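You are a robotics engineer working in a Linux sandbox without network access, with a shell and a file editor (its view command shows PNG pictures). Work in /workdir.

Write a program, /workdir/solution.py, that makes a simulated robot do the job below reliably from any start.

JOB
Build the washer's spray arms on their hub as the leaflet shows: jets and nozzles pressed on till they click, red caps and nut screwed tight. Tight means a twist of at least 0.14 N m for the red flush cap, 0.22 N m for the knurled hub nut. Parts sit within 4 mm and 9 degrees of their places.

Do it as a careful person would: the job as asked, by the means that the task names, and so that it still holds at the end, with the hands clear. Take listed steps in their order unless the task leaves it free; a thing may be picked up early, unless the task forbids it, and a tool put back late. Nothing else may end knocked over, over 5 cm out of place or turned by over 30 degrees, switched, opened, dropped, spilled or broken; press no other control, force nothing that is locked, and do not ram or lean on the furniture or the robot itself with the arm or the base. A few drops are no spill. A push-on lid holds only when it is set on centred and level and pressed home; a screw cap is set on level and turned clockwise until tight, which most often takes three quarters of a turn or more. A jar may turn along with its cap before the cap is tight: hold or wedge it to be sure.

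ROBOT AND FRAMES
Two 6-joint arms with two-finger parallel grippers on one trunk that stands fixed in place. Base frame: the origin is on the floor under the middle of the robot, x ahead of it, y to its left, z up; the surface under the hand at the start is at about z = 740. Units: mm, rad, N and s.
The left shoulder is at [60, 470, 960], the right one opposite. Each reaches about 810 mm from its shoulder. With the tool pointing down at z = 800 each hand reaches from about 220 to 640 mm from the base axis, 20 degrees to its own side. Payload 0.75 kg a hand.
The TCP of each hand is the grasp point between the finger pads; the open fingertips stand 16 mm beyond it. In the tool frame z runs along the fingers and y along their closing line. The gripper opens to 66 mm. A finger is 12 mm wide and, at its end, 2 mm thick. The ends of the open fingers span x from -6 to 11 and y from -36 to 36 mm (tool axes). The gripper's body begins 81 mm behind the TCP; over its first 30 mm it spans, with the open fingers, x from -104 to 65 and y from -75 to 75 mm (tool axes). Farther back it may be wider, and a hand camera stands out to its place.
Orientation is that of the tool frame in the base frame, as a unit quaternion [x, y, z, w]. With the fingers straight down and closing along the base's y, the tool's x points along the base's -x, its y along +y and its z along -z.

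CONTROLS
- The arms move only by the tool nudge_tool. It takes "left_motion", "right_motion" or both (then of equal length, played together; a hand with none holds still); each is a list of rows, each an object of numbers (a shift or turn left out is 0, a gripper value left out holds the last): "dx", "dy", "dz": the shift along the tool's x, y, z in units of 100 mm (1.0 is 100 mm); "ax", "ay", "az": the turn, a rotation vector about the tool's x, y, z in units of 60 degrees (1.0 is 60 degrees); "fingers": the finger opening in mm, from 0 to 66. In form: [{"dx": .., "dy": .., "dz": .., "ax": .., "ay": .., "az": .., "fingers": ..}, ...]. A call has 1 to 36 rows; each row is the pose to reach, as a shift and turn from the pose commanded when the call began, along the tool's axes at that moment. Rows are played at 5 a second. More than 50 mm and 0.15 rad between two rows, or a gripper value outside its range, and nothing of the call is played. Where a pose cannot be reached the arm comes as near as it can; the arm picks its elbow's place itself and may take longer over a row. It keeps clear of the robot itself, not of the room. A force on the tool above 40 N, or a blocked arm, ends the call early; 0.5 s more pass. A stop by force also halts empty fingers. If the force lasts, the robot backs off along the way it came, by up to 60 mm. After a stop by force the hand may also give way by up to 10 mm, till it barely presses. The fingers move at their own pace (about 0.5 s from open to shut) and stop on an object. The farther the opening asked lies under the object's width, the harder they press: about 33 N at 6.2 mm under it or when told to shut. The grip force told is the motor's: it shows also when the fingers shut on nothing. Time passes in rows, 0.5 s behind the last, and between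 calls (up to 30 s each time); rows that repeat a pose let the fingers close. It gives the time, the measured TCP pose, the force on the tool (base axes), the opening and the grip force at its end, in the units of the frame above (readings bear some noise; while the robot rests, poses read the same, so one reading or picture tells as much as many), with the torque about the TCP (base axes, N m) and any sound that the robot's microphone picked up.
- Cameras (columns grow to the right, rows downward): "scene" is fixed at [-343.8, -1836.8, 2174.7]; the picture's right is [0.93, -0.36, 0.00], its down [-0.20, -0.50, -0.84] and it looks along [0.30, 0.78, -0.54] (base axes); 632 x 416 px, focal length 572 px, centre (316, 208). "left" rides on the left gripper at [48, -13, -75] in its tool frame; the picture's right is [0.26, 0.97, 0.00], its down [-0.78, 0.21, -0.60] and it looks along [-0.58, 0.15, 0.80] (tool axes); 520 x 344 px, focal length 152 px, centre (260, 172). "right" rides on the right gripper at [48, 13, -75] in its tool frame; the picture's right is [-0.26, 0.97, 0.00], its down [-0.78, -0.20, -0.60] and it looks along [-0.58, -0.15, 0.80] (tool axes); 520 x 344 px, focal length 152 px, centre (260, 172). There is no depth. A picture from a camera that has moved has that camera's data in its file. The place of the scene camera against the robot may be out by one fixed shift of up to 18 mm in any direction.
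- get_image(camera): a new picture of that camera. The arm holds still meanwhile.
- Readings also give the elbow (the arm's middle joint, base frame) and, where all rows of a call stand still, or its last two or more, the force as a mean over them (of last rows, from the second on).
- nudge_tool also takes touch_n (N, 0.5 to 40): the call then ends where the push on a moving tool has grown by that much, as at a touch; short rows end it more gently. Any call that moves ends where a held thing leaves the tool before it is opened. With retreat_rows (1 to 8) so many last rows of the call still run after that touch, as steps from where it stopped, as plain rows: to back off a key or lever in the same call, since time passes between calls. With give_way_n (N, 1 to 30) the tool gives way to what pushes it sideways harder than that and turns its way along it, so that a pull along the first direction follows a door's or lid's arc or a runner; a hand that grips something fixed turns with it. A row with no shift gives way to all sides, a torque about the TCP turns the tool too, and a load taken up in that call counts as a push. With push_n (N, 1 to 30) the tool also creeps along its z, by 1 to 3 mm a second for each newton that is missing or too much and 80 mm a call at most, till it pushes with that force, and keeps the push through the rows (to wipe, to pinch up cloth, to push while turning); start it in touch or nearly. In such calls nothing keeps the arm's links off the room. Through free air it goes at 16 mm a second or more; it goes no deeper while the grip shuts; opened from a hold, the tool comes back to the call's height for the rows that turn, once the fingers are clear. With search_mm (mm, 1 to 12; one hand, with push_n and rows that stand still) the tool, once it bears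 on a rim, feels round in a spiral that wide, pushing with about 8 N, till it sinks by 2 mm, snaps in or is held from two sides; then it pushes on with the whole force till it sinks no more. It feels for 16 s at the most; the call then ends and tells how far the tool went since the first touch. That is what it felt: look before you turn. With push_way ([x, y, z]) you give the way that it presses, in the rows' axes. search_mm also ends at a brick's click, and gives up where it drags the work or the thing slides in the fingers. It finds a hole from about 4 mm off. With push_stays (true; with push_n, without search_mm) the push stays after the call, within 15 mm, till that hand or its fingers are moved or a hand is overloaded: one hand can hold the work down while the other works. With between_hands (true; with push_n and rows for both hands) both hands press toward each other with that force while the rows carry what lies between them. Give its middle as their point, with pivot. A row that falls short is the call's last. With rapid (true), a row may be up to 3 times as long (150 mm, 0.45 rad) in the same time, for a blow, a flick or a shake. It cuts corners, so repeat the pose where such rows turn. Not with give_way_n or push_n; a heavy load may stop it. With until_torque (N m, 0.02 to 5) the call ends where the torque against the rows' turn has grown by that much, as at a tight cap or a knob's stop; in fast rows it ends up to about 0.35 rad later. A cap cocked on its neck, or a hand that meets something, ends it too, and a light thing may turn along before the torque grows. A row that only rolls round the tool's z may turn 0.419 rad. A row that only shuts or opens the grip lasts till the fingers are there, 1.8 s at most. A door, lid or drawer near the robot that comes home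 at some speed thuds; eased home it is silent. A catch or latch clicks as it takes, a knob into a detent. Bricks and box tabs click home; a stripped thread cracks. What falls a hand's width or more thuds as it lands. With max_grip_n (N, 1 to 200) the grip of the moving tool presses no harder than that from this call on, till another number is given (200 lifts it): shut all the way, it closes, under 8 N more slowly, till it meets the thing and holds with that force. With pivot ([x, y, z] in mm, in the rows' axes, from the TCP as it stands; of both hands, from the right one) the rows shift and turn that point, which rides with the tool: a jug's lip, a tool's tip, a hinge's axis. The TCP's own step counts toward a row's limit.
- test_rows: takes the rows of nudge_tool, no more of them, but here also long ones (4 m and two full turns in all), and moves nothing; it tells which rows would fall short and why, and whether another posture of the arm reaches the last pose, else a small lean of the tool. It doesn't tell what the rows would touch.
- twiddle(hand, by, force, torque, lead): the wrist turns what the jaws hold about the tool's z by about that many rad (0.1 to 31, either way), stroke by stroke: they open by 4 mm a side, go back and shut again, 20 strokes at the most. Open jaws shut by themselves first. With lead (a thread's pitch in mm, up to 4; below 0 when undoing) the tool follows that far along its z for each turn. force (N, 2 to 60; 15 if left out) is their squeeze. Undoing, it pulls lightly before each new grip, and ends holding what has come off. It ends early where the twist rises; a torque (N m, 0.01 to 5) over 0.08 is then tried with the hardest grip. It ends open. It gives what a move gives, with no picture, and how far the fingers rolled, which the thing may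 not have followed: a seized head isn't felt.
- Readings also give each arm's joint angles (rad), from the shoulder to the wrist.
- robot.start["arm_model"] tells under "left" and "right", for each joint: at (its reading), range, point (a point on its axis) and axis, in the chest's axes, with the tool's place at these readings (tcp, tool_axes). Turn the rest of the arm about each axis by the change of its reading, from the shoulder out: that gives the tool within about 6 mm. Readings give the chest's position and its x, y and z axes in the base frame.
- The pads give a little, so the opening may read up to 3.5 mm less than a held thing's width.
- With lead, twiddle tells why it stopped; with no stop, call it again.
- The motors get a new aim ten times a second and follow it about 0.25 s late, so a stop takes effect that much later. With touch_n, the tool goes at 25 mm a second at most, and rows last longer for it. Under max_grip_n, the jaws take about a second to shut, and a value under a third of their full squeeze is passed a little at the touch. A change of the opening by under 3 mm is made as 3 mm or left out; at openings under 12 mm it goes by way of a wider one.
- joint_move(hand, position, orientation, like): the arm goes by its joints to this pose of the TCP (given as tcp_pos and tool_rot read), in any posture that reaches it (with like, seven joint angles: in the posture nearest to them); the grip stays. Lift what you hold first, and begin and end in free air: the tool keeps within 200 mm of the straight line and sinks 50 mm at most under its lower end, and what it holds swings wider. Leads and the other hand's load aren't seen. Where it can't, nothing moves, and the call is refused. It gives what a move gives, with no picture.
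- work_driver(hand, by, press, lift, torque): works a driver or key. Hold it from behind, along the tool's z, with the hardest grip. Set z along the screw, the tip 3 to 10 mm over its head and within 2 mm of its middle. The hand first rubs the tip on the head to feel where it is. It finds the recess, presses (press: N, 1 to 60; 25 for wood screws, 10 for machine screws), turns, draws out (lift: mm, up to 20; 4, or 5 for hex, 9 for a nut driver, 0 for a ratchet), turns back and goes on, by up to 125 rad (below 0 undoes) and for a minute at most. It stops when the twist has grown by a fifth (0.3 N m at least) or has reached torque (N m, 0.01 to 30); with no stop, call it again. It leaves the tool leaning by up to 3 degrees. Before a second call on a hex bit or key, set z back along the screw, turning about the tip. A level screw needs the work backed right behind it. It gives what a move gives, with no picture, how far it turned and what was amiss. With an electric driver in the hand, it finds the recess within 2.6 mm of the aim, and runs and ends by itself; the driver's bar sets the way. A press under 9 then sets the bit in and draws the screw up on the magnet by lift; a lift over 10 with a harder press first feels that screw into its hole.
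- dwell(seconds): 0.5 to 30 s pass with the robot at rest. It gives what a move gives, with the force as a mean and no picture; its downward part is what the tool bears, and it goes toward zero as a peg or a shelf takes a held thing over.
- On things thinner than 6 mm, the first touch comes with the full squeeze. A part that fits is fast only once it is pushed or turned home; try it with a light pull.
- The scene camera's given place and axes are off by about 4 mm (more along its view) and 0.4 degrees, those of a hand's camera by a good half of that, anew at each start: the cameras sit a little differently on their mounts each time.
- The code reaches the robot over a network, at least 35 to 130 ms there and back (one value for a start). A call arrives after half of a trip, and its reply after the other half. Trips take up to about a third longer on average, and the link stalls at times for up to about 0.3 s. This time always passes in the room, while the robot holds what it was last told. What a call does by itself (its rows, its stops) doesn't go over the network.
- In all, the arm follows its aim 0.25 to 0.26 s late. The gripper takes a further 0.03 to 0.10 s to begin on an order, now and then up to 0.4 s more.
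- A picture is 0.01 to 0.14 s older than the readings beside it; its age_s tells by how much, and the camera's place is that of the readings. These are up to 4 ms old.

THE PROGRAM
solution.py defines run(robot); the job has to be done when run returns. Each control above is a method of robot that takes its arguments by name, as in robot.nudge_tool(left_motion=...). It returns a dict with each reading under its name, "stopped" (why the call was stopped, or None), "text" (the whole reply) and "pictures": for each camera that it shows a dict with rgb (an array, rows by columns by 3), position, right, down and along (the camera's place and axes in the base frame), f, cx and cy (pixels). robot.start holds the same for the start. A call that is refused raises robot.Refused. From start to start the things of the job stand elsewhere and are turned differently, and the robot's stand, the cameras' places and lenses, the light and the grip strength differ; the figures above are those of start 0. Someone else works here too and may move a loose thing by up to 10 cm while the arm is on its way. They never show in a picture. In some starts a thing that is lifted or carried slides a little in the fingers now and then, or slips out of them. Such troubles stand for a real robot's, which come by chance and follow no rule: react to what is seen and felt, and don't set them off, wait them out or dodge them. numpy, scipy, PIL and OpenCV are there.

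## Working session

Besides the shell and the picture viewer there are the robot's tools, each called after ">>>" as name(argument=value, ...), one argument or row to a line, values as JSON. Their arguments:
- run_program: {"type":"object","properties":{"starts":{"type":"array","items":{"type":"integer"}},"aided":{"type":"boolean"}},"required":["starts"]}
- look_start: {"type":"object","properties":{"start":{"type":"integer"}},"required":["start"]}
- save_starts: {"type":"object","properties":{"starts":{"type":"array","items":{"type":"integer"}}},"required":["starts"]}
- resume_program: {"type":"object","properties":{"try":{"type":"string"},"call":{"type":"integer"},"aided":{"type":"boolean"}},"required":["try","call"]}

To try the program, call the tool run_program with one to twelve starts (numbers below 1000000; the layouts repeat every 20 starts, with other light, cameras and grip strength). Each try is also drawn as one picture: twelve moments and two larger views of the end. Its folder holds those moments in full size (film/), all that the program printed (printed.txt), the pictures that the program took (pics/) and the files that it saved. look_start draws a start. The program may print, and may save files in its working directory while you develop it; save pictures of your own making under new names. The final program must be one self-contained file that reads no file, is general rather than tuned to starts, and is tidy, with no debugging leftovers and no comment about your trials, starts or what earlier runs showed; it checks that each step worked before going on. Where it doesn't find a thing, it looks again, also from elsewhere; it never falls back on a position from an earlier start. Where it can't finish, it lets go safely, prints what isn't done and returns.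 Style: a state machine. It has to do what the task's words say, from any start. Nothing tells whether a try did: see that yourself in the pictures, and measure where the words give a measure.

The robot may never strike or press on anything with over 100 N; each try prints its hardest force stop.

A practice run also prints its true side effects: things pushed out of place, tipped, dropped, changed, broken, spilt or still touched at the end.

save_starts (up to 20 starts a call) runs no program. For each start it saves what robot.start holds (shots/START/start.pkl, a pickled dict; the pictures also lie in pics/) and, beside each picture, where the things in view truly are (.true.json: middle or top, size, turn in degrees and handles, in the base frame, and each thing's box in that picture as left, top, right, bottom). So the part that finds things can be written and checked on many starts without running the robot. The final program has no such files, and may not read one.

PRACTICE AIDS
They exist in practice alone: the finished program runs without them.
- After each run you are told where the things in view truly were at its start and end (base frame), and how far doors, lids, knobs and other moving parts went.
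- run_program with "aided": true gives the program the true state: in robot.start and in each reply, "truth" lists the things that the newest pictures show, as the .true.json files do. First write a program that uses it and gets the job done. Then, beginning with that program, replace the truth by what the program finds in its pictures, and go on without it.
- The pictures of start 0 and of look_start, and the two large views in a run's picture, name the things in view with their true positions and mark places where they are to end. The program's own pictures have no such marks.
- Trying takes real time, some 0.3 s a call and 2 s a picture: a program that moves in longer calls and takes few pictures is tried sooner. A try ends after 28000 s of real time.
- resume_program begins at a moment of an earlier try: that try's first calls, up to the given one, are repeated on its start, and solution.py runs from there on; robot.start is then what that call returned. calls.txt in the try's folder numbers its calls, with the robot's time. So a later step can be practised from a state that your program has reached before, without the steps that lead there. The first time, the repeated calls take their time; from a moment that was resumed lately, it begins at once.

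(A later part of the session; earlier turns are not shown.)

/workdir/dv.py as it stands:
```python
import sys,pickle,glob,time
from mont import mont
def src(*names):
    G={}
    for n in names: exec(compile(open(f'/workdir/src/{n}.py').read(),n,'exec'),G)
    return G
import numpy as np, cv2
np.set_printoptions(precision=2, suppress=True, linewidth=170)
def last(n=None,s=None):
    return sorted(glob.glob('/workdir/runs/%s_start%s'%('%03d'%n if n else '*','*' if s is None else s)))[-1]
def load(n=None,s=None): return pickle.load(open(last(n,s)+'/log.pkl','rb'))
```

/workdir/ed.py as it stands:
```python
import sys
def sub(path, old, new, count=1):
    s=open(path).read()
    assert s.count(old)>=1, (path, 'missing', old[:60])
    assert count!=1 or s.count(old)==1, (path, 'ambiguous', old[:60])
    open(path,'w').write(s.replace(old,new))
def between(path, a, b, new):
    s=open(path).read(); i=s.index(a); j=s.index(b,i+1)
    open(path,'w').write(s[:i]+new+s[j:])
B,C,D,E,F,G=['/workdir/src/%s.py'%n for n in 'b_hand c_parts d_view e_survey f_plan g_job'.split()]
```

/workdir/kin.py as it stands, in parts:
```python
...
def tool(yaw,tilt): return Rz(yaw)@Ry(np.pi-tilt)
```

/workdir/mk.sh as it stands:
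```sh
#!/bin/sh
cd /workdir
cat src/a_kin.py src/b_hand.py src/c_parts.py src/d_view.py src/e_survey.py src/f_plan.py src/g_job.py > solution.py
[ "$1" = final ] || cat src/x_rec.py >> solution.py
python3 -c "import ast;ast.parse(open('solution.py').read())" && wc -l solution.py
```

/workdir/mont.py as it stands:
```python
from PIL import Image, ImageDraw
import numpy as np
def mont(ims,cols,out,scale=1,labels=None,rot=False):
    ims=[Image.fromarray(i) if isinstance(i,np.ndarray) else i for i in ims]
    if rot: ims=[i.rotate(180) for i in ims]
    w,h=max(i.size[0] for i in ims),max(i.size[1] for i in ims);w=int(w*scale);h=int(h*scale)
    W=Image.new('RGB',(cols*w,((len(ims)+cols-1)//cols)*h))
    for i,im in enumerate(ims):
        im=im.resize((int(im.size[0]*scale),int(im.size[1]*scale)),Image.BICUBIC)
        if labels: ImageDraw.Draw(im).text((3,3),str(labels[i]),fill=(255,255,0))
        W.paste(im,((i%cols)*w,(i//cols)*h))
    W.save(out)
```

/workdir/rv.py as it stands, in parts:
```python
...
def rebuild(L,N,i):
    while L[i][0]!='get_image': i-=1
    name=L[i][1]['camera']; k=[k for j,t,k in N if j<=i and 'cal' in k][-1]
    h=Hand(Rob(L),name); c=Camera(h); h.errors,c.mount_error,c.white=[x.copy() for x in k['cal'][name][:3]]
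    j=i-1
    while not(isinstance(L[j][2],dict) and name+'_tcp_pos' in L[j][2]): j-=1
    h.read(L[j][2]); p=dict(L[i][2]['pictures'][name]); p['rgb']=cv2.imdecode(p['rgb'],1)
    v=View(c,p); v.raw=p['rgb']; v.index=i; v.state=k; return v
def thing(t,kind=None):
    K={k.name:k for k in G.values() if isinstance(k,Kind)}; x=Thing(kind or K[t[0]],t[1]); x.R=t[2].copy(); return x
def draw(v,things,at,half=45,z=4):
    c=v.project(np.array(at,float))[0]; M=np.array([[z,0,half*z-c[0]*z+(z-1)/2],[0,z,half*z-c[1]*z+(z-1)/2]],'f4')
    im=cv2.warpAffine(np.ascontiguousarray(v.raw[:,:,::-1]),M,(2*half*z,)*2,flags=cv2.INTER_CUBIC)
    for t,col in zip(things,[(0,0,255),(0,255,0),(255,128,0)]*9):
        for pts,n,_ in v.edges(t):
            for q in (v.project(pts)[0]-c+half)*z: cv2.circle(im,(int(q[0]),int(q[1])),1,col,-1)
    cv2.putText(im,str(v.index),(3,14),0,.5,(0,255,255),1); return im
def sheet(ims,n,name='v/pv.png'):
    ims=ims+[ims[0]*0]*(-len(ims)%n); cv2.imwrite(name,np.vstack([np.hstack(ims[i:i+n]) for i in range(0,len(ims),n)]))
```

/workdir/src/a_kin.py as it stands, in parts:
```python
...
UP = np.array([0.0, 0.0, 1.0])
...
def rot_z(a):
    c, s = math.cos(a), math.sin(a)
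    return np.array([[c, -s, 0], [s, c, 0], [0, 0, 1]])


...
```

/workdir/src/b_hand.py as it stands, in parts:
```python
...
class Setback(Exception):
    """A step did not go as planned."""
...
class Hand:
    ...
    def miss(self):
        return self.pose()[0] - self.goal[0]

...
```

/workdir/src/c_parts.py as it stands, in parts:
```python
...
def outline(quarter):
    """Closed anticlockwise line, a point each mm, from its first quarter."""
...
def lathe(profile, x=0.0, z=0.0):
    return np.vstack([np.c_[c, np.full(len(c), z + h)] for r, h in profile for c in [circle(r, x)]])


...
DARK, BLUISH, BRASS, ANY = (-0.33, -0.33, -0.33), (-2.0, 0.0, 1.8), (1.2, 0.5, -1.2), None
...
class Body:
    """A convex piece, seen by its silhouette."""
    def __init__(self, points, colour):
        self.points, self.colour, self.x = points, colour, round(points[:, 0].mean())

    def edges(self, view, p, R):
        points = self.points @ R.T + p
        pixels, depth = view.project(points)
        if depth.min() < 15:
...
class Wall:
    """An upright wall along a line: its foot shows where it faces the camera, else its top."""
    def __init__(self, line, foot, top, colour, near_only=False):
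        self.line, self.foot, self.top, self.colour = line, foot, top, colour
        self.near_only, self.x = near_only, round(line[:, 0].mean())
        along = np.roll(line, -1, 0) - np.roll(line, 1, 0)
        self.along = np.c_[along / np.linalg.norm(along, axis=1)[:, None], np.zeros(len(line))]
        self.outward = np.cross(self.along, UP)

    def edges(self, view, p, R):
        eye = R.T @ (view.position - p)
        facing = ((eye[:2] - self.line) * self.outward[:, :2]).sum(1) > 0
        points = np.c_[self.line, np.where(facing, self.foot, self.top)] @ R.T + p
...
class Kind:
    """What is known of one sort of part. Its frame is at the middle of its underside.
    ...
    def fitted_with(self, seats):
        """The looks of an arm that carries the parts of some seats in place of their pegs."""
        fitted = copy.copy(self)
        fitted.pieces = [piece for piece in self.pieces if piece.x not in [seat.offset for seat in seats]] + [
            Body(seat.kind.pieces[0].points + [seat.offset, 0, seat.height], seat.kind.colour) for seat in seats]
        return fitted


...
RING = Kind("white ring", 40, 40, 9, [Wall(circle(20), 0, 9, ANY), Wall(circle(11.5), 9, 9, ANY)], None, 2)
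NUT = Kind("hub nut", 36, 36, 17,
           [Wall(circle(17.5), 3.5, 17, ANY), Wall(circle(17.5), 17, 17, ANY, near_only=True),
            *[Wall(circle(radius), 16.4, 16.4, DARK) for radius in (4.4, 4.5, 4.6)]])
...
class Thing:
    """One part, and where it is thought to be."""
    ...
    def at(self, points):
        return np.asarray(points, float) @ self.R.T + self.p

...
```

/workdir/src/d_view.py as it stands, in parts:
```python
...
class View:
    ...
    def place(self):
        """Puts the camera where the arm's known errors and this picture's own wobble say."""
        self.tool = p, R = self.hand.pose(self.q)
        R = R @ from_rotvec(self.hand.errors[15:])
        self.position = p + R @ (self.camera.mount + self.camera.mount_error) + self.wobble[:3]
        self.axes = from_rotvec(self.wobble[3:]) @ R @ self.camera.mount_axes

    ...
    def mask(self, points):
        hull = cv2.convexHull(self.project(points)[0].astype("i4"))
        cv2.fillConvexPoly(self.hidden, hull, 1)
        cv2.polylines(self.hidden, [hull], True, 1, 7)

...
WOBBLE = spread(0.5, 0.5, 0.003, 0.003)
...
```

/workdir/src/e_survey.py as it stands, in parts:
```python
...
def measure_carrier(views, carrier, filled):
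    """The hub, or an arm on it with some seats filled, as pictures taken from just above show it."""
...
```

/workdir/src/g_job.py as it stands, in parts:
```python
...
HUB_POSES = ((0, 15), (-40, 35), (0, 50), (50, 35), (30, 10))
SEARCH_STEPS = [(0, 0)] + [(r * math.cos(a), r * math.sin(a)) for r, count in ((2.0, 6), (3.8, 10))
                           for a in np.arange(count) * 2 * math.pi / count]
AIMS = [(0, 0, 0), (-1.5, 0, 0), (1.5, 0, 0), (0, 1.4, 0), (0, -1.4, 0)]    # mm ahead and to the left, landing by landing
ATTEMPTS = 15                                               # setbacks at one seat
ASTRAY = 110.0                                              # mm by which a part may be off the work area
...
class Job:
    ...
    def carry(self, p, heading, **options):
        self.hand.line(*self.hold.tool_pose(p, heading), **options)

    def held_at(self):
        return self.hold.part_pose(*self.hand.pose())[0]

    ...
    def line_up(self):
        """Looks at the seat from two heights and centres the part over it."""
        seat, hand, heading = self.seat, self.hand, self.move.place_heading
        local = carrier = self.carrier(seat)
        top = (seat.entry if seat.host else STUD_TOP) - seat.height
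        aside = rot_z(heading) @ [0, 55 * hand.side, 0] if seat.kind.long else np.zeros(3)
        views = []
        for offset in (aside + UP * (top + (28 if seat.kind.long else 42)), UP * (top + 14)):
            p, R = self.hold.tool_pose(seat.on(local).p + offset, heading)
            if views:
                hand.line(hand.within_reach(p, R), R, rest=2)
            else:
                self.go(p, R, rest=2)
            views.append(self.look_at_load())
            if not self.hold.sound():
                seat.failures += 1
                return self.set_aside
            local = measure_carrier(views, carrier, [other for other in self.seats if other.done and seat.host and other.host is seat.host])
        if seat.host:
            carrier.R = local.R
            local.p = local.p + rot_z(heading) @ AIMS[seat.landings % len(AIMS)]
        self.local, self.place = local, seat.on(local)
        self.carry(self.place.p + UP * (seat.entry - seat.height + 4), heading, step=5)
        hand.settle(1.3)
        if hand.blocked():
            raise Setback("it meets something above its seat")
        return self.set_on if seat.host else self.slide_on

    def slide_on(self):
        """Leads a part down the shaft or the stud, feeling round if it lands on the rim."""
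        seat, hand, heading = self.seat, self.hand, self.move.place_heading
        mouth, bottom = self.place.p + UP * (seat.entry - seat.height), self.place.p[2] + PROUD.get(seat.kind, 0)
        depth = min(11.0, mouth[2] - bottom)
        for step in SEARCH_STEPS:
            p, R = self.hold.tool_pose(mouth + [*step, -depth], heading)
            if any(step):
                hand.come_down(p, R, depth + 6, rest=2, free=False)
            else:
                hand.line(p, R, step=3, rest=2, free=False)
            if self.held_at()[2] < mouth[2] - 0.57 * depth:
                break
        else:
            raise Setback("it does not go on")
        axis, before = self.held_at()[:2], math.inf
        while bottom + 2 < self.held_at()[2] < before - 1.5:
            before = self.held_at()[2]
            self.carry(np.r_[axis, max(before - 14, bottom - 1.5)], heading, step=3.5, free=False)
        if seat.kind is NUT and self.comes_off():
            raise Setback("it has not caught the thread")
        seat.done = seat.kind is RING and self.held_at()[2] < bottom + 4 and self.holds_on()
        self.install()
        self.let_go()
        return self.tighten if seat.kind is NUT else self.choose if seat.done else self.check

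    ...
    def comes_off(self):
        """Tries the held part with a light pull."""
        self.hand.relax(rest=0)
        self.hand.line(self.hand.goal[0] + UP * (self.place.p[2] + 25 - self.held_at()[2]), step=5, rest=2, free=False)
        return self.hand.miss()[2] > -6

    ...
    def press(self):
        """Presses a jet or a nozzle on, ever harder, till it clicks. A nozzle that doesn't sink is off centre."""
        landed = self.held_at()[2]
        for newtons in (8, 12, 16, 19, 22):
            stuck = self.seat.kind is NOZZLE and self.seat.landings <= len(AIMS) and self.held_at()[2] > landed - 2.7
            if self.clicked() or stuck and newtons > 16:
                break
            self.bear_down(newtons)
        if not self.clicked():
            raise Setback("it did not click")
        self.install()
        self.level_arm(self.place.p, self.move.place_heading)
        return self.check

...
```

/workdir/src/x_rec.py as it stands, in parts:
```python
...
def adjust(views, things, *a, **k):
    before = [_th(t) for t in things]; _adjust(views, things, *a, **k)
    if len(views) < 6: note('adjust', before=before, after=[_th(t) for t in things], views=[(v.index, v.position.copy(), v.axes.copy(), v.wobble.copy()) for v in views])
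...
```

```bash
cd /workdir && python3 tr.py 32 6 0 200 -d -a | grep -v "adj hub \[\|adj hub nut" | awk '/>line_up/{n=0} {n++} n<9 || /!|>/ {print}' | cut -c1-125 | head -90;  python3 tr.py 32 6 150 200 -d | cut -c1-125 | tail -32 | head -20
```

```text
2 1535s >fetch  r seat 17 hub nut [336.0 -125.9 740.0] cost 1.5 right tilt 24 pick 96 place [520.0 -44.0 854.0] 43
   3 drive r at [335.4 -125.1 836.3] miss [-0.7 2.1 1.1] [0.0 0.0 0.2] F [4 5 -3] T [-0.09 0.06 0.00] op 52.3  
   5 drive r at [331.1 -128.9 793.0] miss [-0.6 0.4 -0.7] [-0.2 0.4 0.1] F [1 -0 2] T [-0.01 0.07 0.02] op 52.3  
   7 drive r at [330.1 -128.9 766.7] miss [-1.8 -0.2 -0.4] [0.3 0.1 0.2] F [1 1 2] T [-0.02 0.07 -0.01] op 52.3  
   8 drive r at [333.2 -126.6 763.7] miss [1.4 2.2 1.6] [0.2 -0.1 0.0] F [-3 -2 3] T [-0.05 0.11 -0.03] op 52.3  
   9 drive r at [334.7 -126.6 763.5] miss [2.9 2.1 1.4] [0.3 -0.2 -0.1] F [-2 -3 4] T [-0.03 0.06 0.03] op 52.3  
   10 drive r at [334.4 -128.0 763.2] miss [2.5 0.8 1.0] [0.2 -0.4 -0.1] F [-2 -3 2] T [-0.02 0.04 0.02] op 52.3  
   11 drive r at [332.7 -128.6 762.5] miss [0.9 0.2 0.3] [-0.1 -0.1 0.3] F [-3 -3 4] T [-0.03 0.09 -0.01] op 52.3  
14 1555s >line_up  r seat 17
   15 drive r at [517.4 -42.5 911.1] miss [-2.5 1.4 0.1] [0.1 0.2 0.6] F [-8 -8 -2] T [0.06 -0.03 0.09] op 35.1  
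   16 hold [9.4 0.0 21.2] [0.1 -156.4 0.2]
   17 drive r at [518.1 -43.1 883.3] miss [-1.3 0.9 0.2] [0.3 0.1 0.3] F [0 0 2] T [-0.06 0.12 0.04] op 35.1  
   18 hold [9.5 -0.1 21.0] [-0.0 -156.5 -0.1]
   19 drive r at [519.8 -44.3 871.4] miss [-0.0 -0.1 -1.7] [0.1 0.4 -0.4] F [-2 -2 0] T [-0.02 -0.07 0.11] op 35.1  
19 1564s >slide_on  r seat 17
   20 drive r at [520.9 -45.4 861.3] miss [0.8 -1.1 -0.4] [-0.1 -0.2 0.0] F [-0 0 2] T [-0.08 0.05 -0.09] op 35.1  
22 1568s !slide_on Setback('it has not caught the thread')
22 1568s >recover  r seat 17
24 1571s >line_up  r seat 17
   25 drive r at [520.3 -44.5 908.2] miss [0.5 -0.3 -2.8] [-0.3 0.3 0.1] F [4 3 -3] T [-0.11 0.06 0.05] op 35.1  
   26 hold [9.0 -0.4 22.2] [-0.2 -157.8 -0.9]
   27 drive r at [518.9 -43.1 883.3] miss [-0.6 1.2 0.2] [0.3 -0.1 0.1] F [-0 1 1] T [-0.12 0.04 -0.07] op 35.1  
   28 hold [9.3 -0.4 21.8] [-0.2 -157.5 -0.9]
   29 drive r at [519.3 -42.7 873.9] miss [-0.6 1.6 0.7] [-0.1 0.0 0.5] F [0 0 2] T [-0.02 0.12 -0.03] op 35.1  
   30 drive r at [518.6 -44.1 872.0] miss [-1.3 0.2 -1.2] [-0.1 -0.1 0.6] F [-2 -2 0] T [0.06 -0.04 -0.06] op 35.1  
   31 drive r at [520.9 -43.6 874.3] miss [0.9 0.7 1.0] [0.0 -0.1 0.1] F [0 -0 2] T [0.00 0.05 -0.01] op 35.1  
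31 1579s >slide_on  r seat 17
37 1590s !slide_on Setback('it has not caught the thread')
37 1590s >recover  r seat 17
39 1592s >line_up  r seat 17
   40 drive r at [519.9 -44.1 911.7] miss [-0.1 -0.1 0.7] [0.0 0.1 -0.1] F [2 2 -3] T [-0.03 -0.04 0.10] op 35.1  
   41 hold [10.4 -0.3 21.4] [-0.2 -152.0 -0.7]
   42 drive r at [520.1 -45.7 880.7] miss [0.6 -1.3 -2.3] [-0.1 0.3 -0.4] F [9 8 -2] T [-0.04 0.09 -0.05] op 35.1  
   43 hold [10.4 -0.2 21.1] [-0.2 -153.3 -0.6]
   44 drive r at [521.1 -46.8 871.7] miss [1.0 -2.4 -1.5] [-0.4 -0.1 -0.1] F [-6 -7 -1] T [0.08 -0.01 -0.03] op 35.1  
   45 drive r at [520.3 -45.4 873.1] miss [0.3 -1.2 -0.1] [0.0 0.0 0.1] F [0 0 2] T [-0.06 0.10 -0.07] op 35.1  
45 1599s >slide_on  r seat 17
48 1603s !slide_on Setback('it has not caught the thread')
48 1603s >recover  r seat 17
50 1605s >line_up  r seat 17
   51 drive r at [521.1 -45.8 909.3] miss [1.1 -1.5 -1.7] [-0.5 -0.1 0.1] F [1 1 -4] T [0.09 -0.02 0.04] op 35.1  
   52 hold [10.2 -0.3 21.3] [-0.2 -154.5 -0.8]
   53 drive r at [519.9 -44.0 882.4] miss [0.2 0.2 -0.6] [-0.2 0.3 -0.1] F [-1 -1 1] T [-0.11 0.03 0.07] op 35.1  
   54 hold [10.3 -0.3 21.5] [-0.2 -153.9 -0.5]
   55 drive r at [518.8 -41.8 872.7] miss [-0.1 1.1 -0.7] [-0.0 -0.1 0.0] F [10 9 -2] T [-0.09 0.03 0.01] op 35.1  
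55 1609s >slide_on  r seat 17
   56 drive r at [517.9 -39.7 867.6] miss [-1.1 2.9 5.7] [0.6 -0.4 0.1] F [1 1 7] T [-0.16 0.08 -0.11] op 35.1  
64 1628s !slide_on Setback('it has not caught the thread')
64 1628s >recover  r seat 17
66 1630s >line_up  r seat 17
   67 drive r at [521.1 -46.0 913.7] miss [0.9 -2.0 2.7] [-0.1 -0.4 -0.1] F [1 0 -4] T [-0.01 -0.10 0.01] op 35.1  
   68 hold [10.2 -0.4 21.8] [-0.3 -154.9 -1.2]
   69 drive r at [519.2 -43.0 882.8] miss [-0.6 0.9 -0.2] [0.1 0.0 -0.0] F [0 1 2] T [-0.07 0.10 0.02] op 35.1  
   70 hold [10.2 -0.4 22.2] [-0.2 -154.5 -0.6]
   71 drive r at [519.8 -45.3 872.9] miss [0.3 -1.5 -0.4] [-0.1 0.2 -0.2] F [0 -0 2] T [-0.09 0.06 0.05] op 35.1  
   72 drive r at [518.8 -43.4 875.4] miss [-0.8 0.4 2.2] [-0.1 -0.0 0.2] F [0 -1 1] T [-0.09 0.07 0.05] op 35.1  
   73 drive r at [519.3 -44.6 873.0] miss [-0.3 -0.8 -0.3] [-0.1 -0.1 -0.2] F [1 -1 2] T [-0.07 0.07 0.03] op 35.1  
73 1638s >slide_on  r seat 17
81 1654s !slide_on Setback('it has not caught the thread')
81 1654s >recover  r seat 17
83 1656s >line_up  r seat 17
   84 drive r at [520.2 -44.9 910.8] miss [0.2 -0.9 -0.2] [0.1 0.0 -0.1] F [-7 -7 -2] T [0.10 0.01 0.03] op 34.7  
   85 hold [10.2 -0.4 22.5] [-0.1 -152.1 -0.2]
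   86 drive r at [519.6 -43.7 884.9] miss [-0.2 0.5 2.0] [-0.2 -0.1 0.0] F [9 8 -2] T [-0.08 0.11 0.02] op 34.7  
   87 hold [11.0 -0.2 21.2] [-0.1 -152.5 -0.4]
   88 drive r at [520.7 -41.9 874.3] miss [0.5 1.3 0.9] [0.4 -0.1 -0.1] F [-7 -6 -1] T [0.00 0.00 -0.05] op 34.7  
   89 drive r at [518.6 -43.9 870.5] miss [-1.5 -0.4 -2.9] [-0.3 0.1 0.0] F [1 1 2] T [-0.06 0.07 -0.08] op 34.7  
   90 drive r at [520.8 -43.5 872.8] miss [0.7 -0.3 -0.6] [0.4 0.1 -0.0] F [0 0 1] T [-0.09 0.04 -0.06] op 34.7  
90 1664s >slide_on  r seat 17
98 1680s !slide_on Setback('it has not caught the thread')
98 1680s >recover  r seat 17
100 1682s >set_aside  r seat 17
100 1682s >put_down  r seat 17
107 1694s >fetch  r seat 17 hub nut [371.9 -165.6 740.0] cost 3.0 right tilt 35 pick 89 place [520.0 -44.0 854.0] 43
116 1705s >line_up  r seat 17
   117 drive r at [519.8 -43.4 912.0] miss [-0.1 0.6 1.0] [-0.0 0.0 0.3] F [-6 -7 -1] T [-0.03 0.02 0.08] op 34.7  
   118 hold [12.7 -0.1 18.7] [0.3 -146.3 0.9]
   119 drive r at [518.7 -42.4 883.4] miss [-0.6 1.3 0.3] [-0.2 0.4 -0.1] F [-6 -7 -0] T [-0.05 0.07 0.04] op 34.7  
   120 hold [12.8 -0.2 18.4] [0.2 -146.2 0.7]
   121 drive r at [521.6 -42.4 876.6] miss [1.2 0.4 3.3] [0.2 -0.2 -0.1] F [0 -0 2] T [-0.04 0.08 -0.05] op 34.7  
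   122 drive r at [521.2 -43.5 874.3] miss [0.8 -0.7 1.0] [0.2 -0.0 -0.1] F [0 1 1] T [-0.10 0.07 -0.09] op 34.7  
122 1715s >slide_on  r seat 17
139 1750s !slide_on Setback('it has not caught the thread')
139 1750s >recover  r seat 17
141 1752s >line_up  r seat 17
   142 drive r at [520.6 -43.9 908.1] miss [0.7 0.3 -2.9] [-0.2 0.3 0.1] F [1 1 -5] T [0.05 -0.02 0.07] op 34.3  
   143 hold [12.5 0.1 18.8] [0.1 -147.8 0.3]
   144 drive r at [518.4 -43.5 881.2] miss [-1.5 0.8 -1.9] [-0.3 0.3 -0.1] F [-3 -3 0] T [0.10 -0.03 -0.09] op 34.3  
   145 hold [12.2 -0.1 18.4] [-0.2 -149.5 -0.9]
   146 drive r at [520.5 -44.2 874.6] miss [-0.6 -0.4 1.3] [0.0 -0.3 -0.0] F [-6 -5 -1] T [-0.03 -0.04 -0.05] op 34.3  
   160 drive r at [518.2 -43.5 869.0] miss [0.2 2.4 7.3] [0.4 -0.5 0.2] F [-5 -4 7] T [-0.11 0.05 -0.10] op 34.3  
   161 drive r at [519.3 -46.4 862.6] miss [-0.5 1.1 0.8] [0.1 -0.1 0.3] F [-1 0 5] T [-0.22 0.17 -0.05] op 34.3  
   162 drive r at [519.2 -46.3 862.6] miss [-0.1 0.0 0.0] [-0.0 0.0 0.0] F [-1 -1 -3] T [0.06 -0.18 -0.03] op 34.3  
   163 drive r at [517.4 -47.6 864.4] miss [-1.6 -1.0 -14.9] [-0.7 0.8 0.1] F [5 5 -21] T [0.12 -0.25 0.01] op 34.3  
   164 drive r at [517.8 -47.6 864.3] miss [0.3 0.0 -0.1] [0.0 -0.2 -0.0] F [4 3 -3] T [-0.03 0.18 0.05] op 34.3  
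   166 drive r at [517.3 -46.7 895.8] miss [-0.2 0.8 2.4] [0.4 -0.2 0.1] F [2 1 -4] T [0.04 -0.03 -0.07] op 52.3  
166 1796s >tighten  r seat 17
   167 drive r at [522.2 -47.6 918.2] miss [2.3 -0.2 3.7] [0.4 -0.2 -0.2] F [-9 -6 -0] T [-0.04 -0.07 -0.08] op 52.3  
   169 drive r at [518.1 -47.9 886.0] miss [-0.2 0.6 1.0] [0.1 -0.1 -0.2] F [1 0 3] T [-0.11 0.08 0.00] op 52.3  
   171 drive r at [517.3 -48.9 884.1] miss [-0.7 0.8 -1.3] [-0.1 0.1 0.1] F [-1 0 2] T [-0.10 0.10 -0.02] op 52.3  
   173 drive r at [520.5 -49.9 883.9] miss [0.1 0.1 0.0] [0.1 -0.1 0.0] F [5 3 1] T [-0.14 -0.07 -0.09] op 35.1  
   174 drive r at [520.4 -46.1 862.1] miss [-0.4 0.2 -0.2] [-0.1 0.2 0.1] F [8 5 -1] T [-0.06 0.19 0.11] op 35.1  
   175 drive r at [520.2 -45.9 862.1] miss [-0.5 0.3 -0.2] [0.0 0.3 0.0] F [8 4 -2] T [-0.08 0.23 0.08] op 35.1  
   176 drive r at [519.8 -45.6 861.8] miss [-0.8 0.6 -0.5] [0.1 0.3 0.1] F [7 5 -1] T [-0.02 0.18 0.09] op 35.1  
   177 drive r at [519.8 -45.2 862.1] miss [-0.9 1.0 -0.2] [0.4 0.1 0.0] F [-5 -7 2] T [0.15 0.09 0.08] op 35.1  
   178 drive r at [519.6 -45.0 861.9] miss [-1.1 1.1 -0.4] [0.3 0.1 0.0] F [-5 -6 -0] T [0.19 0.10 0.09] op 35.1  
   179 drive r at [519.5 -44.8 861.9] miss [-1.2 1.4 -0.4] [0.2 0.3 -0.1] F [-7 -9 0] T [0.25 -0.02 0.10] op 35.1  
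   180 drive r at [519.5 -44.8 861.7] miss [0.0 -0.0 -0.2] [-0.0 -0.0 -0.0] F [4 7 2] T [-0.04 0.19 -0.12] op 35.1  
   182 drive r at [518.8 -44.1 864.6] miss [-0.6 0.6 1.2] [0.3 0.1 0.2] F [-8 -6 0] T [0.10 -0.03 -0.09] op 52.3  
   185 drive r at [520.7 -48.5 885.9] miss [0.1 0.0 -0.1] [-0.0 -0.1 0.0] F [3 2 0] T [-0.17 -0.03 -0.01] op 34.3  
```

```bash
cd /workdir && cat > /tmp/n7.py <<'E'
import sys; sys.path.insert(0,'/workdir')
from rv import *
ims=[]
STUD=Kind('stud',8,8,129,[Body(lathe([(4,116),(4,128.2),(3.3,129)]),ANY),Wall(outline([(6,0),(6,9),(0,9)]),115,115,ANY)])
for r,s,c in ((31,1,943),(31,10,970),(31,10,1092),(31,5,1576),(32,6,16),(32,6,18),(32,6,118),(32,6,120)):
    L,N=load(r,s)
    v=rebuild(L,N,c); A=[a for j,t,a in N if t=='adjust' and j==c and a['after'][0][0]=='hub']
    t=thing(A[0]['after'][0],STUD); v.wobble=A[0]['views'][-1][3]; v.place()
    ims.append(draw(v,[t],t.p+[0,0,118],half=32,z=6))
sheet(ims,4)
E
python3 /tmp/n7.py
```

```text
(no output)
```

View /workdir/v/pv.png

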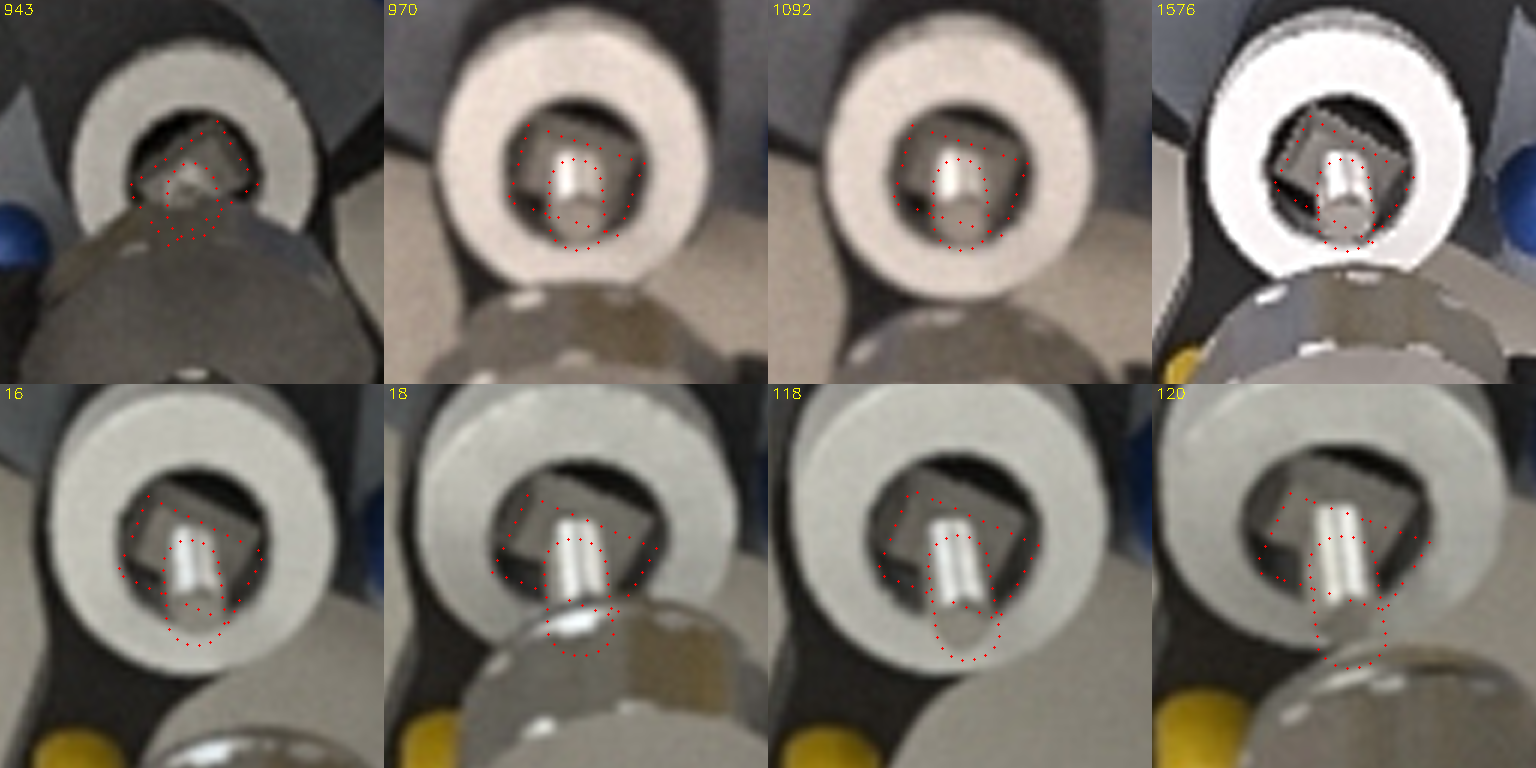

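```bash
cd /workdir && cat > /tmp/e4.py <<'E'
import sys; sys.path.insert(0,'/workdir')
from ed import *
sub(C,'''        self.points, self.colour, self.x = points, colour, round(points[:, 0].mean())
''','''        self.points, self.colour, self.x = points, colour, round(points[:, 0].mean())

    def moved(self, x, z):
        return Body(self.points + [x, 0, z], self.colour)
''')
sub(C,'''        self.outward = np.cross(self.along, UP)
''','''        self.outward = np.cross(self.along, UP)

    def moved(self, x, z):
        return Wall(self.line + [x, 0], self.foot + z, self.top + z, self.colour, self.near_only)
''')
sub(C,'''        """The looks of an arm that carries the parts of some seats in place of their pegs."""''','''        """The looks of a hub or an arm, with the parts on some of its seats in place of what lies under them."""''')
sub(C,'''            Body(seat.kind.pieces[0].points + [seat.offset, 0, seat.height], seat.kind.colour) for seat in seats]''','''            piece.moved(seat.offset, seat.height) for seat in seats for piece in seat.kind.pieces]''')
E
python3 /tmp/e4.py; cat > /tmp/n8.py <<'E'
import sys; sys.path.insert(0,'/workdir')
from rv import *
from types import SimpleNamespace as NS
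ims=[]
STUD=Kind('stud',8,8,129,[Body(lathe([(4,116),(4,128.2),(3.3,129)]),ANY),Wall(outline([(6,0),(6,9),(0,9)]),115,115,ANY)]+[p.moved(0,105) for p in RING.pieces])
for r,s,cs in ((31,1,(943,945)),(31,10,(970,972)),(31,10,(1092,1094)),(31,5,(1576,1578)),(32,6,(16,18)),(32,6,(118,120)),(32,6,(143,145)),(32,6,(26,28))):
    L,N=load(r,s); V=[]
    for c in cs:
        v=rebuild(L,N,c); A=[a for j,t,a in N if t=='adjust' and j==c]; k=[k for j,t,k in N if t=='<look_at_load' and j==c][0]
        h=Thing(NUT,v.tool[0]+v.tool[1]@k['hold'][0]); v.mask(h.at(NUT.hull)); V.append(v)
    hub=thing(k['hub']); m=measure_carrier(V,hub,[NS(kind=RING,offset=0,height=105)])
    print(r,s,cs,A[-1]['after'][0][1]-hub.p,m.p-hub.p,m.match)
    m.kind=STUD; ims.append(draw(V[0],[m],m.p+[0,0,118],half=32,z=6))
sheet(ims,4)
E
python3 /tmp/n8.py
```

```text
31 1 (943, 945) [-0.75  1.47  0.08] [-0.13  1.65  0.06] 1.0
31 10 (970, 972) [-0.95 -0.51  0.01] [-1.18 -0.57  0.22] 0.989010989010989
31 10 (1092, 1094) [-0.77 -0.62  0.06] [-0.76 -0.22  0.32] 0.97
31 5 (1576, 1578) [-0.35 -0.31  0.47] [-0.48 -1.11 -0.3 ] 0.9887640449438202
32 6 (16, 18) [ 0.   -0.19  0.16] [-1.65 -0.11  0.12] 0.9754098360655737
32 6 (118, 120) [0.32 1.19 0.31] [-1.45  0.09 -0.51] 0.9862068965517241
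32 6 (143, 145) [0.9  0.19 0.26] [-1.21 -0.12 -0.12] 0.9785714285714285
32 6 (26, 28) [-0.06 -0.29  0.23] [-1.65 -0.01  0.11] 0.983739837398374
```

View /workdir/v/pv.png

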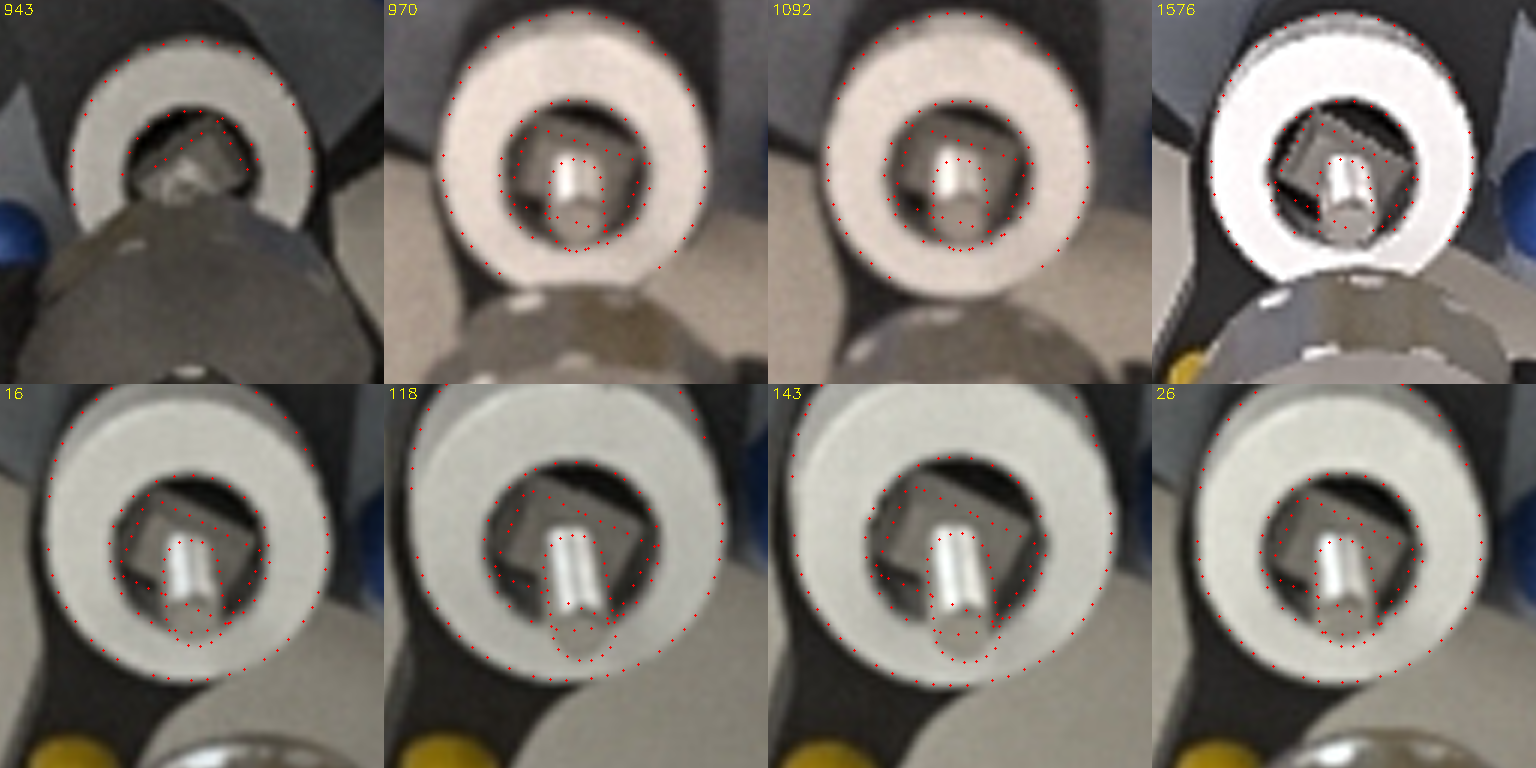

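```bash
cd /workdir && cat > /tmp/n9.py <<'E'
import sys; sys.path.insert(0,'/workdir')
from rv import *
from types import SimpleNamespace as NS
H={1:(420,50),10:(470,-200),5:(470,-50),6:(520,-50)}
for r,s,cs in ((31,1,(943,945)),(31,10,(970,972)),(31,10,(1092,1094)),(31,5,(1576,1578)),(31,6,(939,941)),(32,6,(16,18)),(32,6,(26,28)),(32,6,(41,43)),(32,6,(52,54)),(32,6,(68,70)),(32,6,(85,87)),(32,6,(118,120)),(32,6,(143,145))):
    L,N=load(r,s); V=[]; E=[]
    for c in cs:
        v=rebuild(L,N,c); A=[a for j,t,a in N if t=='adjust' and j==c]; k=[k for j,t,k in N if t=='<look_at_load' and j==c][0]
        h=thing(A[0]['before'][0]); ax=block_diag(h.R,v.tool[1]); adjust([v],[h],(6,4,3,2,1.5),[ax@np.diag(np.array((1.2,1.2,1.1,0.015,0.05,0.015))**2)@ax.T],[WOBBLE*1e-4])
        v.mask(h.at(NUT.hull)); V.append(v); T=[t for t in L[c][2]['truth'] if 'nut' in t['name']]
        E.append((h.p.copy(),T and np.array(T[0]['centre'])-[0,0,8.5],T and T[0]['tilt']))
    hub=thing(k['hub']); m=measure_carrier(V,hub,[NS(kind=RING,offset=0,height=105)]); m0=A[-1]['after'][0][1]; Rh=rot_z(k['move'][5])
    print(r,s,cs,*['ring %s plate %s tilt %s|'%(((m.p-p)-(np.r_[H[s],740]-t))@Rh,((m0-p)-(np.r_[H[s],740]-t))@Rh,tl) for p,t,tl in E if len(t)])
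E
python3 /tmp/n9.py
```

```text
31 1 (943, 945) ring [-0.31  0.43  0.38] plate [-0.63 -0.2   0.36] tilt 0| ring [-0.87  0.47  2.06] plate [-1.19 -0.16  2.05] tilt 2|
31 10 (970, 972)
31 10 (1092, 1094)
31 5 (1576, 1578)
31 6 (939, 941) ring [-0.7   1.42 -0.97] plate [-0.29 -0.38 -0.79] tilt 1| ring [-1.5   1.12 -0.73] plate [-1.09 -0.68 -0.55] tilt 4|
32 6 (16, 18)
32 6 (26, 28)
32 6 (41, 43)
32 6 (52, 54)
32 6 (68, 70)
32 6 (85, 87)
32 6 (118, 120)
32 6 (143, 145)
```

```bash
cd /workdir && cat > /tmp/n10.py <<'E'
import sys; sys.path.insert(0,'/workdir')
from rv import *
for r,s in ((32,6),(31,6),(31,1),(31,5),(31,10)):
  L,N=load(r,s); cur=None
  for i,t,k in N:
    if t=='>slide_on' and k['seat']==17: cur=[]; K=k; Rh=rot_z(k['move'][5]); print(r,s,i,'tilt %.0f'%np.degrees(k['hold'][2]),k['place'][1],'start',(k['pose'][0]+k['pose'][1]@k['hold'][0]-k['place'][1])@Rh,end=' ')
    elif t=='drive' and cur is not None: cur.append((k['pose'][0]+k['pose'][1]@K['hold'][0]-K['place'][1])@Rh)
    elif t in('>comes_off','>install','!slide_on') and cur is not None: print(len(cur),'first',cur[0],'end',cur[-1]); cur=None
E
python3 /tmp/n10.py
```

```text
32 6 19 tilt 24 [520.01 -44.21 854.16] start [-0.19  0.08 17.28] 1 first [-0.18 -1.47  7.12] end [-0.18 -1.47  7.12]
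32 6 31 tilt 24 [519.95 -44.32 854.23] start [ 1.2  -0.12 20.05] 4 first [ 1.46 -1.07 12.2 ] end [ 1.   -1.49  8.59]
32 6 45 tilt 24 [520.   -44.28 854.19] start [-0.56 -1.06 18.88] 1 first [-0.11 -1.36  7.62] end [-0.11 -1.36  7.62]
32 6 55 tilt 24 [518.81 -42.85 854.36] start [ 0.69  0.78 18.34] 7 first [ 1.46  2.96 13.23] end [-0.33 -3.12  7.35]
32 6 73 tilt 24 [519.54 -43.78 854.26] start [-0.76 -0.42 18.7 ] 6 first [ 2.05  0.61 13.39] end [ 0.09 -1.72  8.49]
32 6 90 tilt 24 [520.13 -43.37 854.43] start [ 0.43 -0.51 18.41] 6 first [ 2.15  0.45 13.58] end [-0.59 -1.53  8.1 ]
32 6 122 tilt 35 [520.33 -42.84 854.31] start [ 0.19 -1.03 20.  ] 15 first [ 2.11 -1.7  13.69] end [-3.08 -2.34  7.62]
32 6 146 tilt 35 [520.91 -43.84 854.26] start [-0.59  0.01 20.33] 15 first [ 2.67 -0.63 14.2 ] end [-2.87 -0.77  8.29]
31 6 943 tilt 24 [519.74 -45.   854.38] start [-0.44 -0.82 18.21] 3 first [ 1.03 -1.22 11.35] end [ 2.81 -1.03  7.07]
31 1 947 tilt 0 [418.84  52.28 854.08] start [ 0.49 -0.74 19.19] 1 first [ 0.66 -0.65  9.39] end [ 0.66 -0.65  9.39]
31 5 1579 tilt 12 [467.56 -49.27 854.47] start [-0.82  0.4  19.65] 2 first [ 1.21  0.4  10.58] end [3.23 0.65 5.08]
31 10 973 tilt 12 [ 468.61 -199.2   854.01] start [-0.93  0.02 19.05] 2 first [ 0.69  0.17 10.55] end [ 0.84  0.2  10.54]
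31 10 1051 tilt 0 [ 468.5  -199.41  854.05] start [ 0.85 -0.85 20.21] 2 first [0.04 0.06 9.91] end [0.41 0.   9.91]
31 10 1095 tilt 12 [ 468.79 -199.31  854.06] start [ 0.02 -0.12 19.74] 3 first [ 1.88 -0.52 11.29] end [ 3.07 -2.52 10.7 ]
```

```bash
cd /workdir && cat > /tmp/n11.py <<'E'
import sys; sys.path.insert(0,'/workdir')
from dv import *
for d in sorted(glob.glob('runs/03[0-2]_*')):
  L,N=pickle.load(open(d+'/log.pkl','rb'))
  for n,(i,t,k) in enumerate(N):
    if t=='<comes_off': dr=N[n-1][2]; print(d[5:],i,k['part'][0],'miss %.1f Fz %.0f'%((dr['pose'][0]-dr['goal'][0])[2],dr['force'][2]),end='; ')
E
python3 /tmp/n11.py; python3 pr.py 31 1 2 5 6 9 10 15 | grep " r [lr] " | cut -c1-100
```

```text
1:256 r l r153 t0 g23 tip4| (1.5,-1.0,-1.4) 4N-1.6 end(1.6,-0.9) 
1:417 r l r151 t35 g23 tip4| (1.5,8.8,-0.1) 4N-0.7 end(1.4,6.6) 
2:363 r l r153 t0 g33 tip5| (1.9,-2.0,-1.3) 4N-1.8 end(1.8,-0.6) 
2:551 r r r154 t0 g33 tip5| (0.8,8.8,-2.1) 4N-2.3 end(0.7,7.9) 
5:303 r l r153 t0 g33 tip3| (-1.1,-6.5,2.5) 4N2.3 end(-1.1,-5.6) FAIL
5:318 r l r152 t0 g32 tip3| (-1.3,-1.6,2.4) 4N1.8 end(-0.1,0.1) FAIL
5:330 r l r152 t0 g33 tip3| (2.4,-3.6,-0.2) 4N-1.5 end(2.8,-2.2) 
5:502 r r r153 t12 g33 tip3| (0.5,9.5,-2.2) 4N-2.4 end(0.5,9.1) 
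6:349 r l r153 t12 g33 tip6| (1.5,-1.5,-2.1) 4N-2.7 end(1.2,-0.7) 
6:535 r r r153 t0 g33 tip4| (2.5,6.4,-2.7) 4N-3.0 end(2.5,6.6) 
9:295 r l r152 t0 g27 tip6| (1.8,-6.7,-3.3) 4N-3.4 end(1.8,-6.5) 
9:465 r l r154 t44 g27 tip4|  end(-2.2,6.4) FAIL
9:474 r l r154 t44 g27 tip4|  end(-2.2,6.4) FAIL
9:483 r l r153 t44 g27 tip4|  end(-2.3,6.4) FAIL
9:511 r l r155 t50 g27 tip4| (4.4,5.0,5.4) 4N3.1 end(0.2,4.9) FAIL
10:367 r l r153 t24 g33 tip5| (2.2,-2.9,-1.4) 4N-2.7 end(2.4,-1.4) 
10:537 r r r154 t44 g33 tip3| (-0.5,10.6,1.8) 4N1.5 end(-0.4,9.0) FAIL
10:552 r r r153 t44 g33 tip6| (-0.2,1.9,-0.7) 4N-1.2 end(-0.1,1.2) 
15:336 r l r153 t0 g32 tip5| (1.2,-0.9,-1.5) 4N-2.0 end(1.0,0.6) 
15:507 r r r154 t24 g33 tip5| (1.1,9.5,-3.9) 4N-4.0 end(1.4,10.3) Traceback (most recent call last):
  File "/tmp/n11.py", line 4, in <module>
    L,N=pickle.load(open(d+'/log.pkl','rb'))
                    ~~~~^^^^^^^^^^^^^^^^^^^
FileNotFoundError: [Errno 2] No such file or directory: 'runs/030_start6/log.pkl'
```

```bash
cd /workdir && sed -i 's/03\[0-2\]/03[1-2]/' /tmp/n11.py && python3 /tmp/n11.py
```

```text
031_start1 422 red cap miss -9.4 Fz -8; 031_start10 185 blue jet miss 3.1 Fz -4; 031_start10 260 blue jet miss 1.3 Fz -4; 031_start10 542 red cap miss 0.3 Fz -5; 031_start5 308 red cap miss 0.4 Fz -4; 031_start5 323 red cap miss 0.7 Fz -4; 031_start5 924 yellow nozzle miss -0.3 Fz -3; 031_start9 516 red cap miss -5.5 Fz -4; 032_start6 22 hub nut miss -5.4 Fz -4; 032_start6 37 hub nut miss -3.9 Fz -5; 032_start6 48 hub nut miss -1.8 Fz -5; 032_start6 64 hub nut miss 0.6 Fz -5; 032_start6 81 hub nut miss 2.4 Fz -4; 032_start6 98 hub nut miss 3.0 Fz -5; 032_start6 139 hub nut miss -2.8 Fz -5; 032_start6 163 hub nut miss -14.9 Fz -21; 
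```

```bash
cd /workdir && cat > /tmp/e5.py <<'E'
import sys; sys.path.insert(0,'/workdir')
from ed import *
sub(C,'''
    def moved(self, x, z):
        return Body(self.points + [x, 0, z], self.colour)
''','')
sub(C,'''
    def moved(self, x, z):
        return Wall(self.line + [x, 0], self.foot + z, self.top + z, self.colour, self.near_only)
''','')
sub(C,'''        """The looks of a hub or an arm, with the parts on some of its seats in place of what lies under them."""''','''        """The looks of an arm that carries the parts of some seats in place of their pegs."""''')
sub(C,'''            piece.moved(seat.offset, seat.height) for seat in seats for piece in seat.kind.pieces]''','''            Body(seat.kind.pieces[0].points + [seat.offset, 0, seat.height], seat.kind.colour) for seat in seats]''')
sub(G,'((2.0, 6), (3.8, 10))','((1.9, 6), (3.6, 11))')
sub(G,'''AIMS = [(0, 0, 0), (-1.5, 0, 0), (1.5, 0, 0), (0, 1.4, 0), (0, -1.4, 0)]    # mm ahead and to the left, landing by landing
''','''# Where a part is aimed at its peg, landing by landing: mm ahead and to the left of the place that is seen.
AIMS = [(0, 0), (-1.5, 0), (1.5, 0), (0, 1.4), (0, -1.4), (0, 0), (-2.8, 0), (2.8, 0), (-1.6, 2), (1.6, -2), (-1.6, -2), (1.6, 2)]
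''')
sub(G,'rot_z(heading) @ AIMS[seat.landings % len(AIMS)]','rot_z(heading) @ [*AIMS[seat.landings % len(AIMS)], 0]')
sub(G,'self.seat.landings <= len(AIMS) and','self.seat.landings % 6 != 0 and')
sub(G,'''        if seat.kind is NUT and self.comes_off():
            raise Setback("it has not caught the thread")
''','''        if seat.kind is NUT:
            self.carry(np.r_[axis, self.held_at()[2] - 2], heading, push=-4 * UP, rest=2, free=False)
            if self.comes_off():
                raise Setback("it has not caught the thread")
''')
sub(G,'self.place.p[2] + 25 - self.held_at()[2]','self.place.p[2] + 28 - self.held_at()[2]')
sub(G,'return self.hand.miss()[2] > -6','return self.hand.miss()[2] > -8')
E
python3 /tmp/e5.py; ./mk.sh
```

```text
1769 solution.py
```

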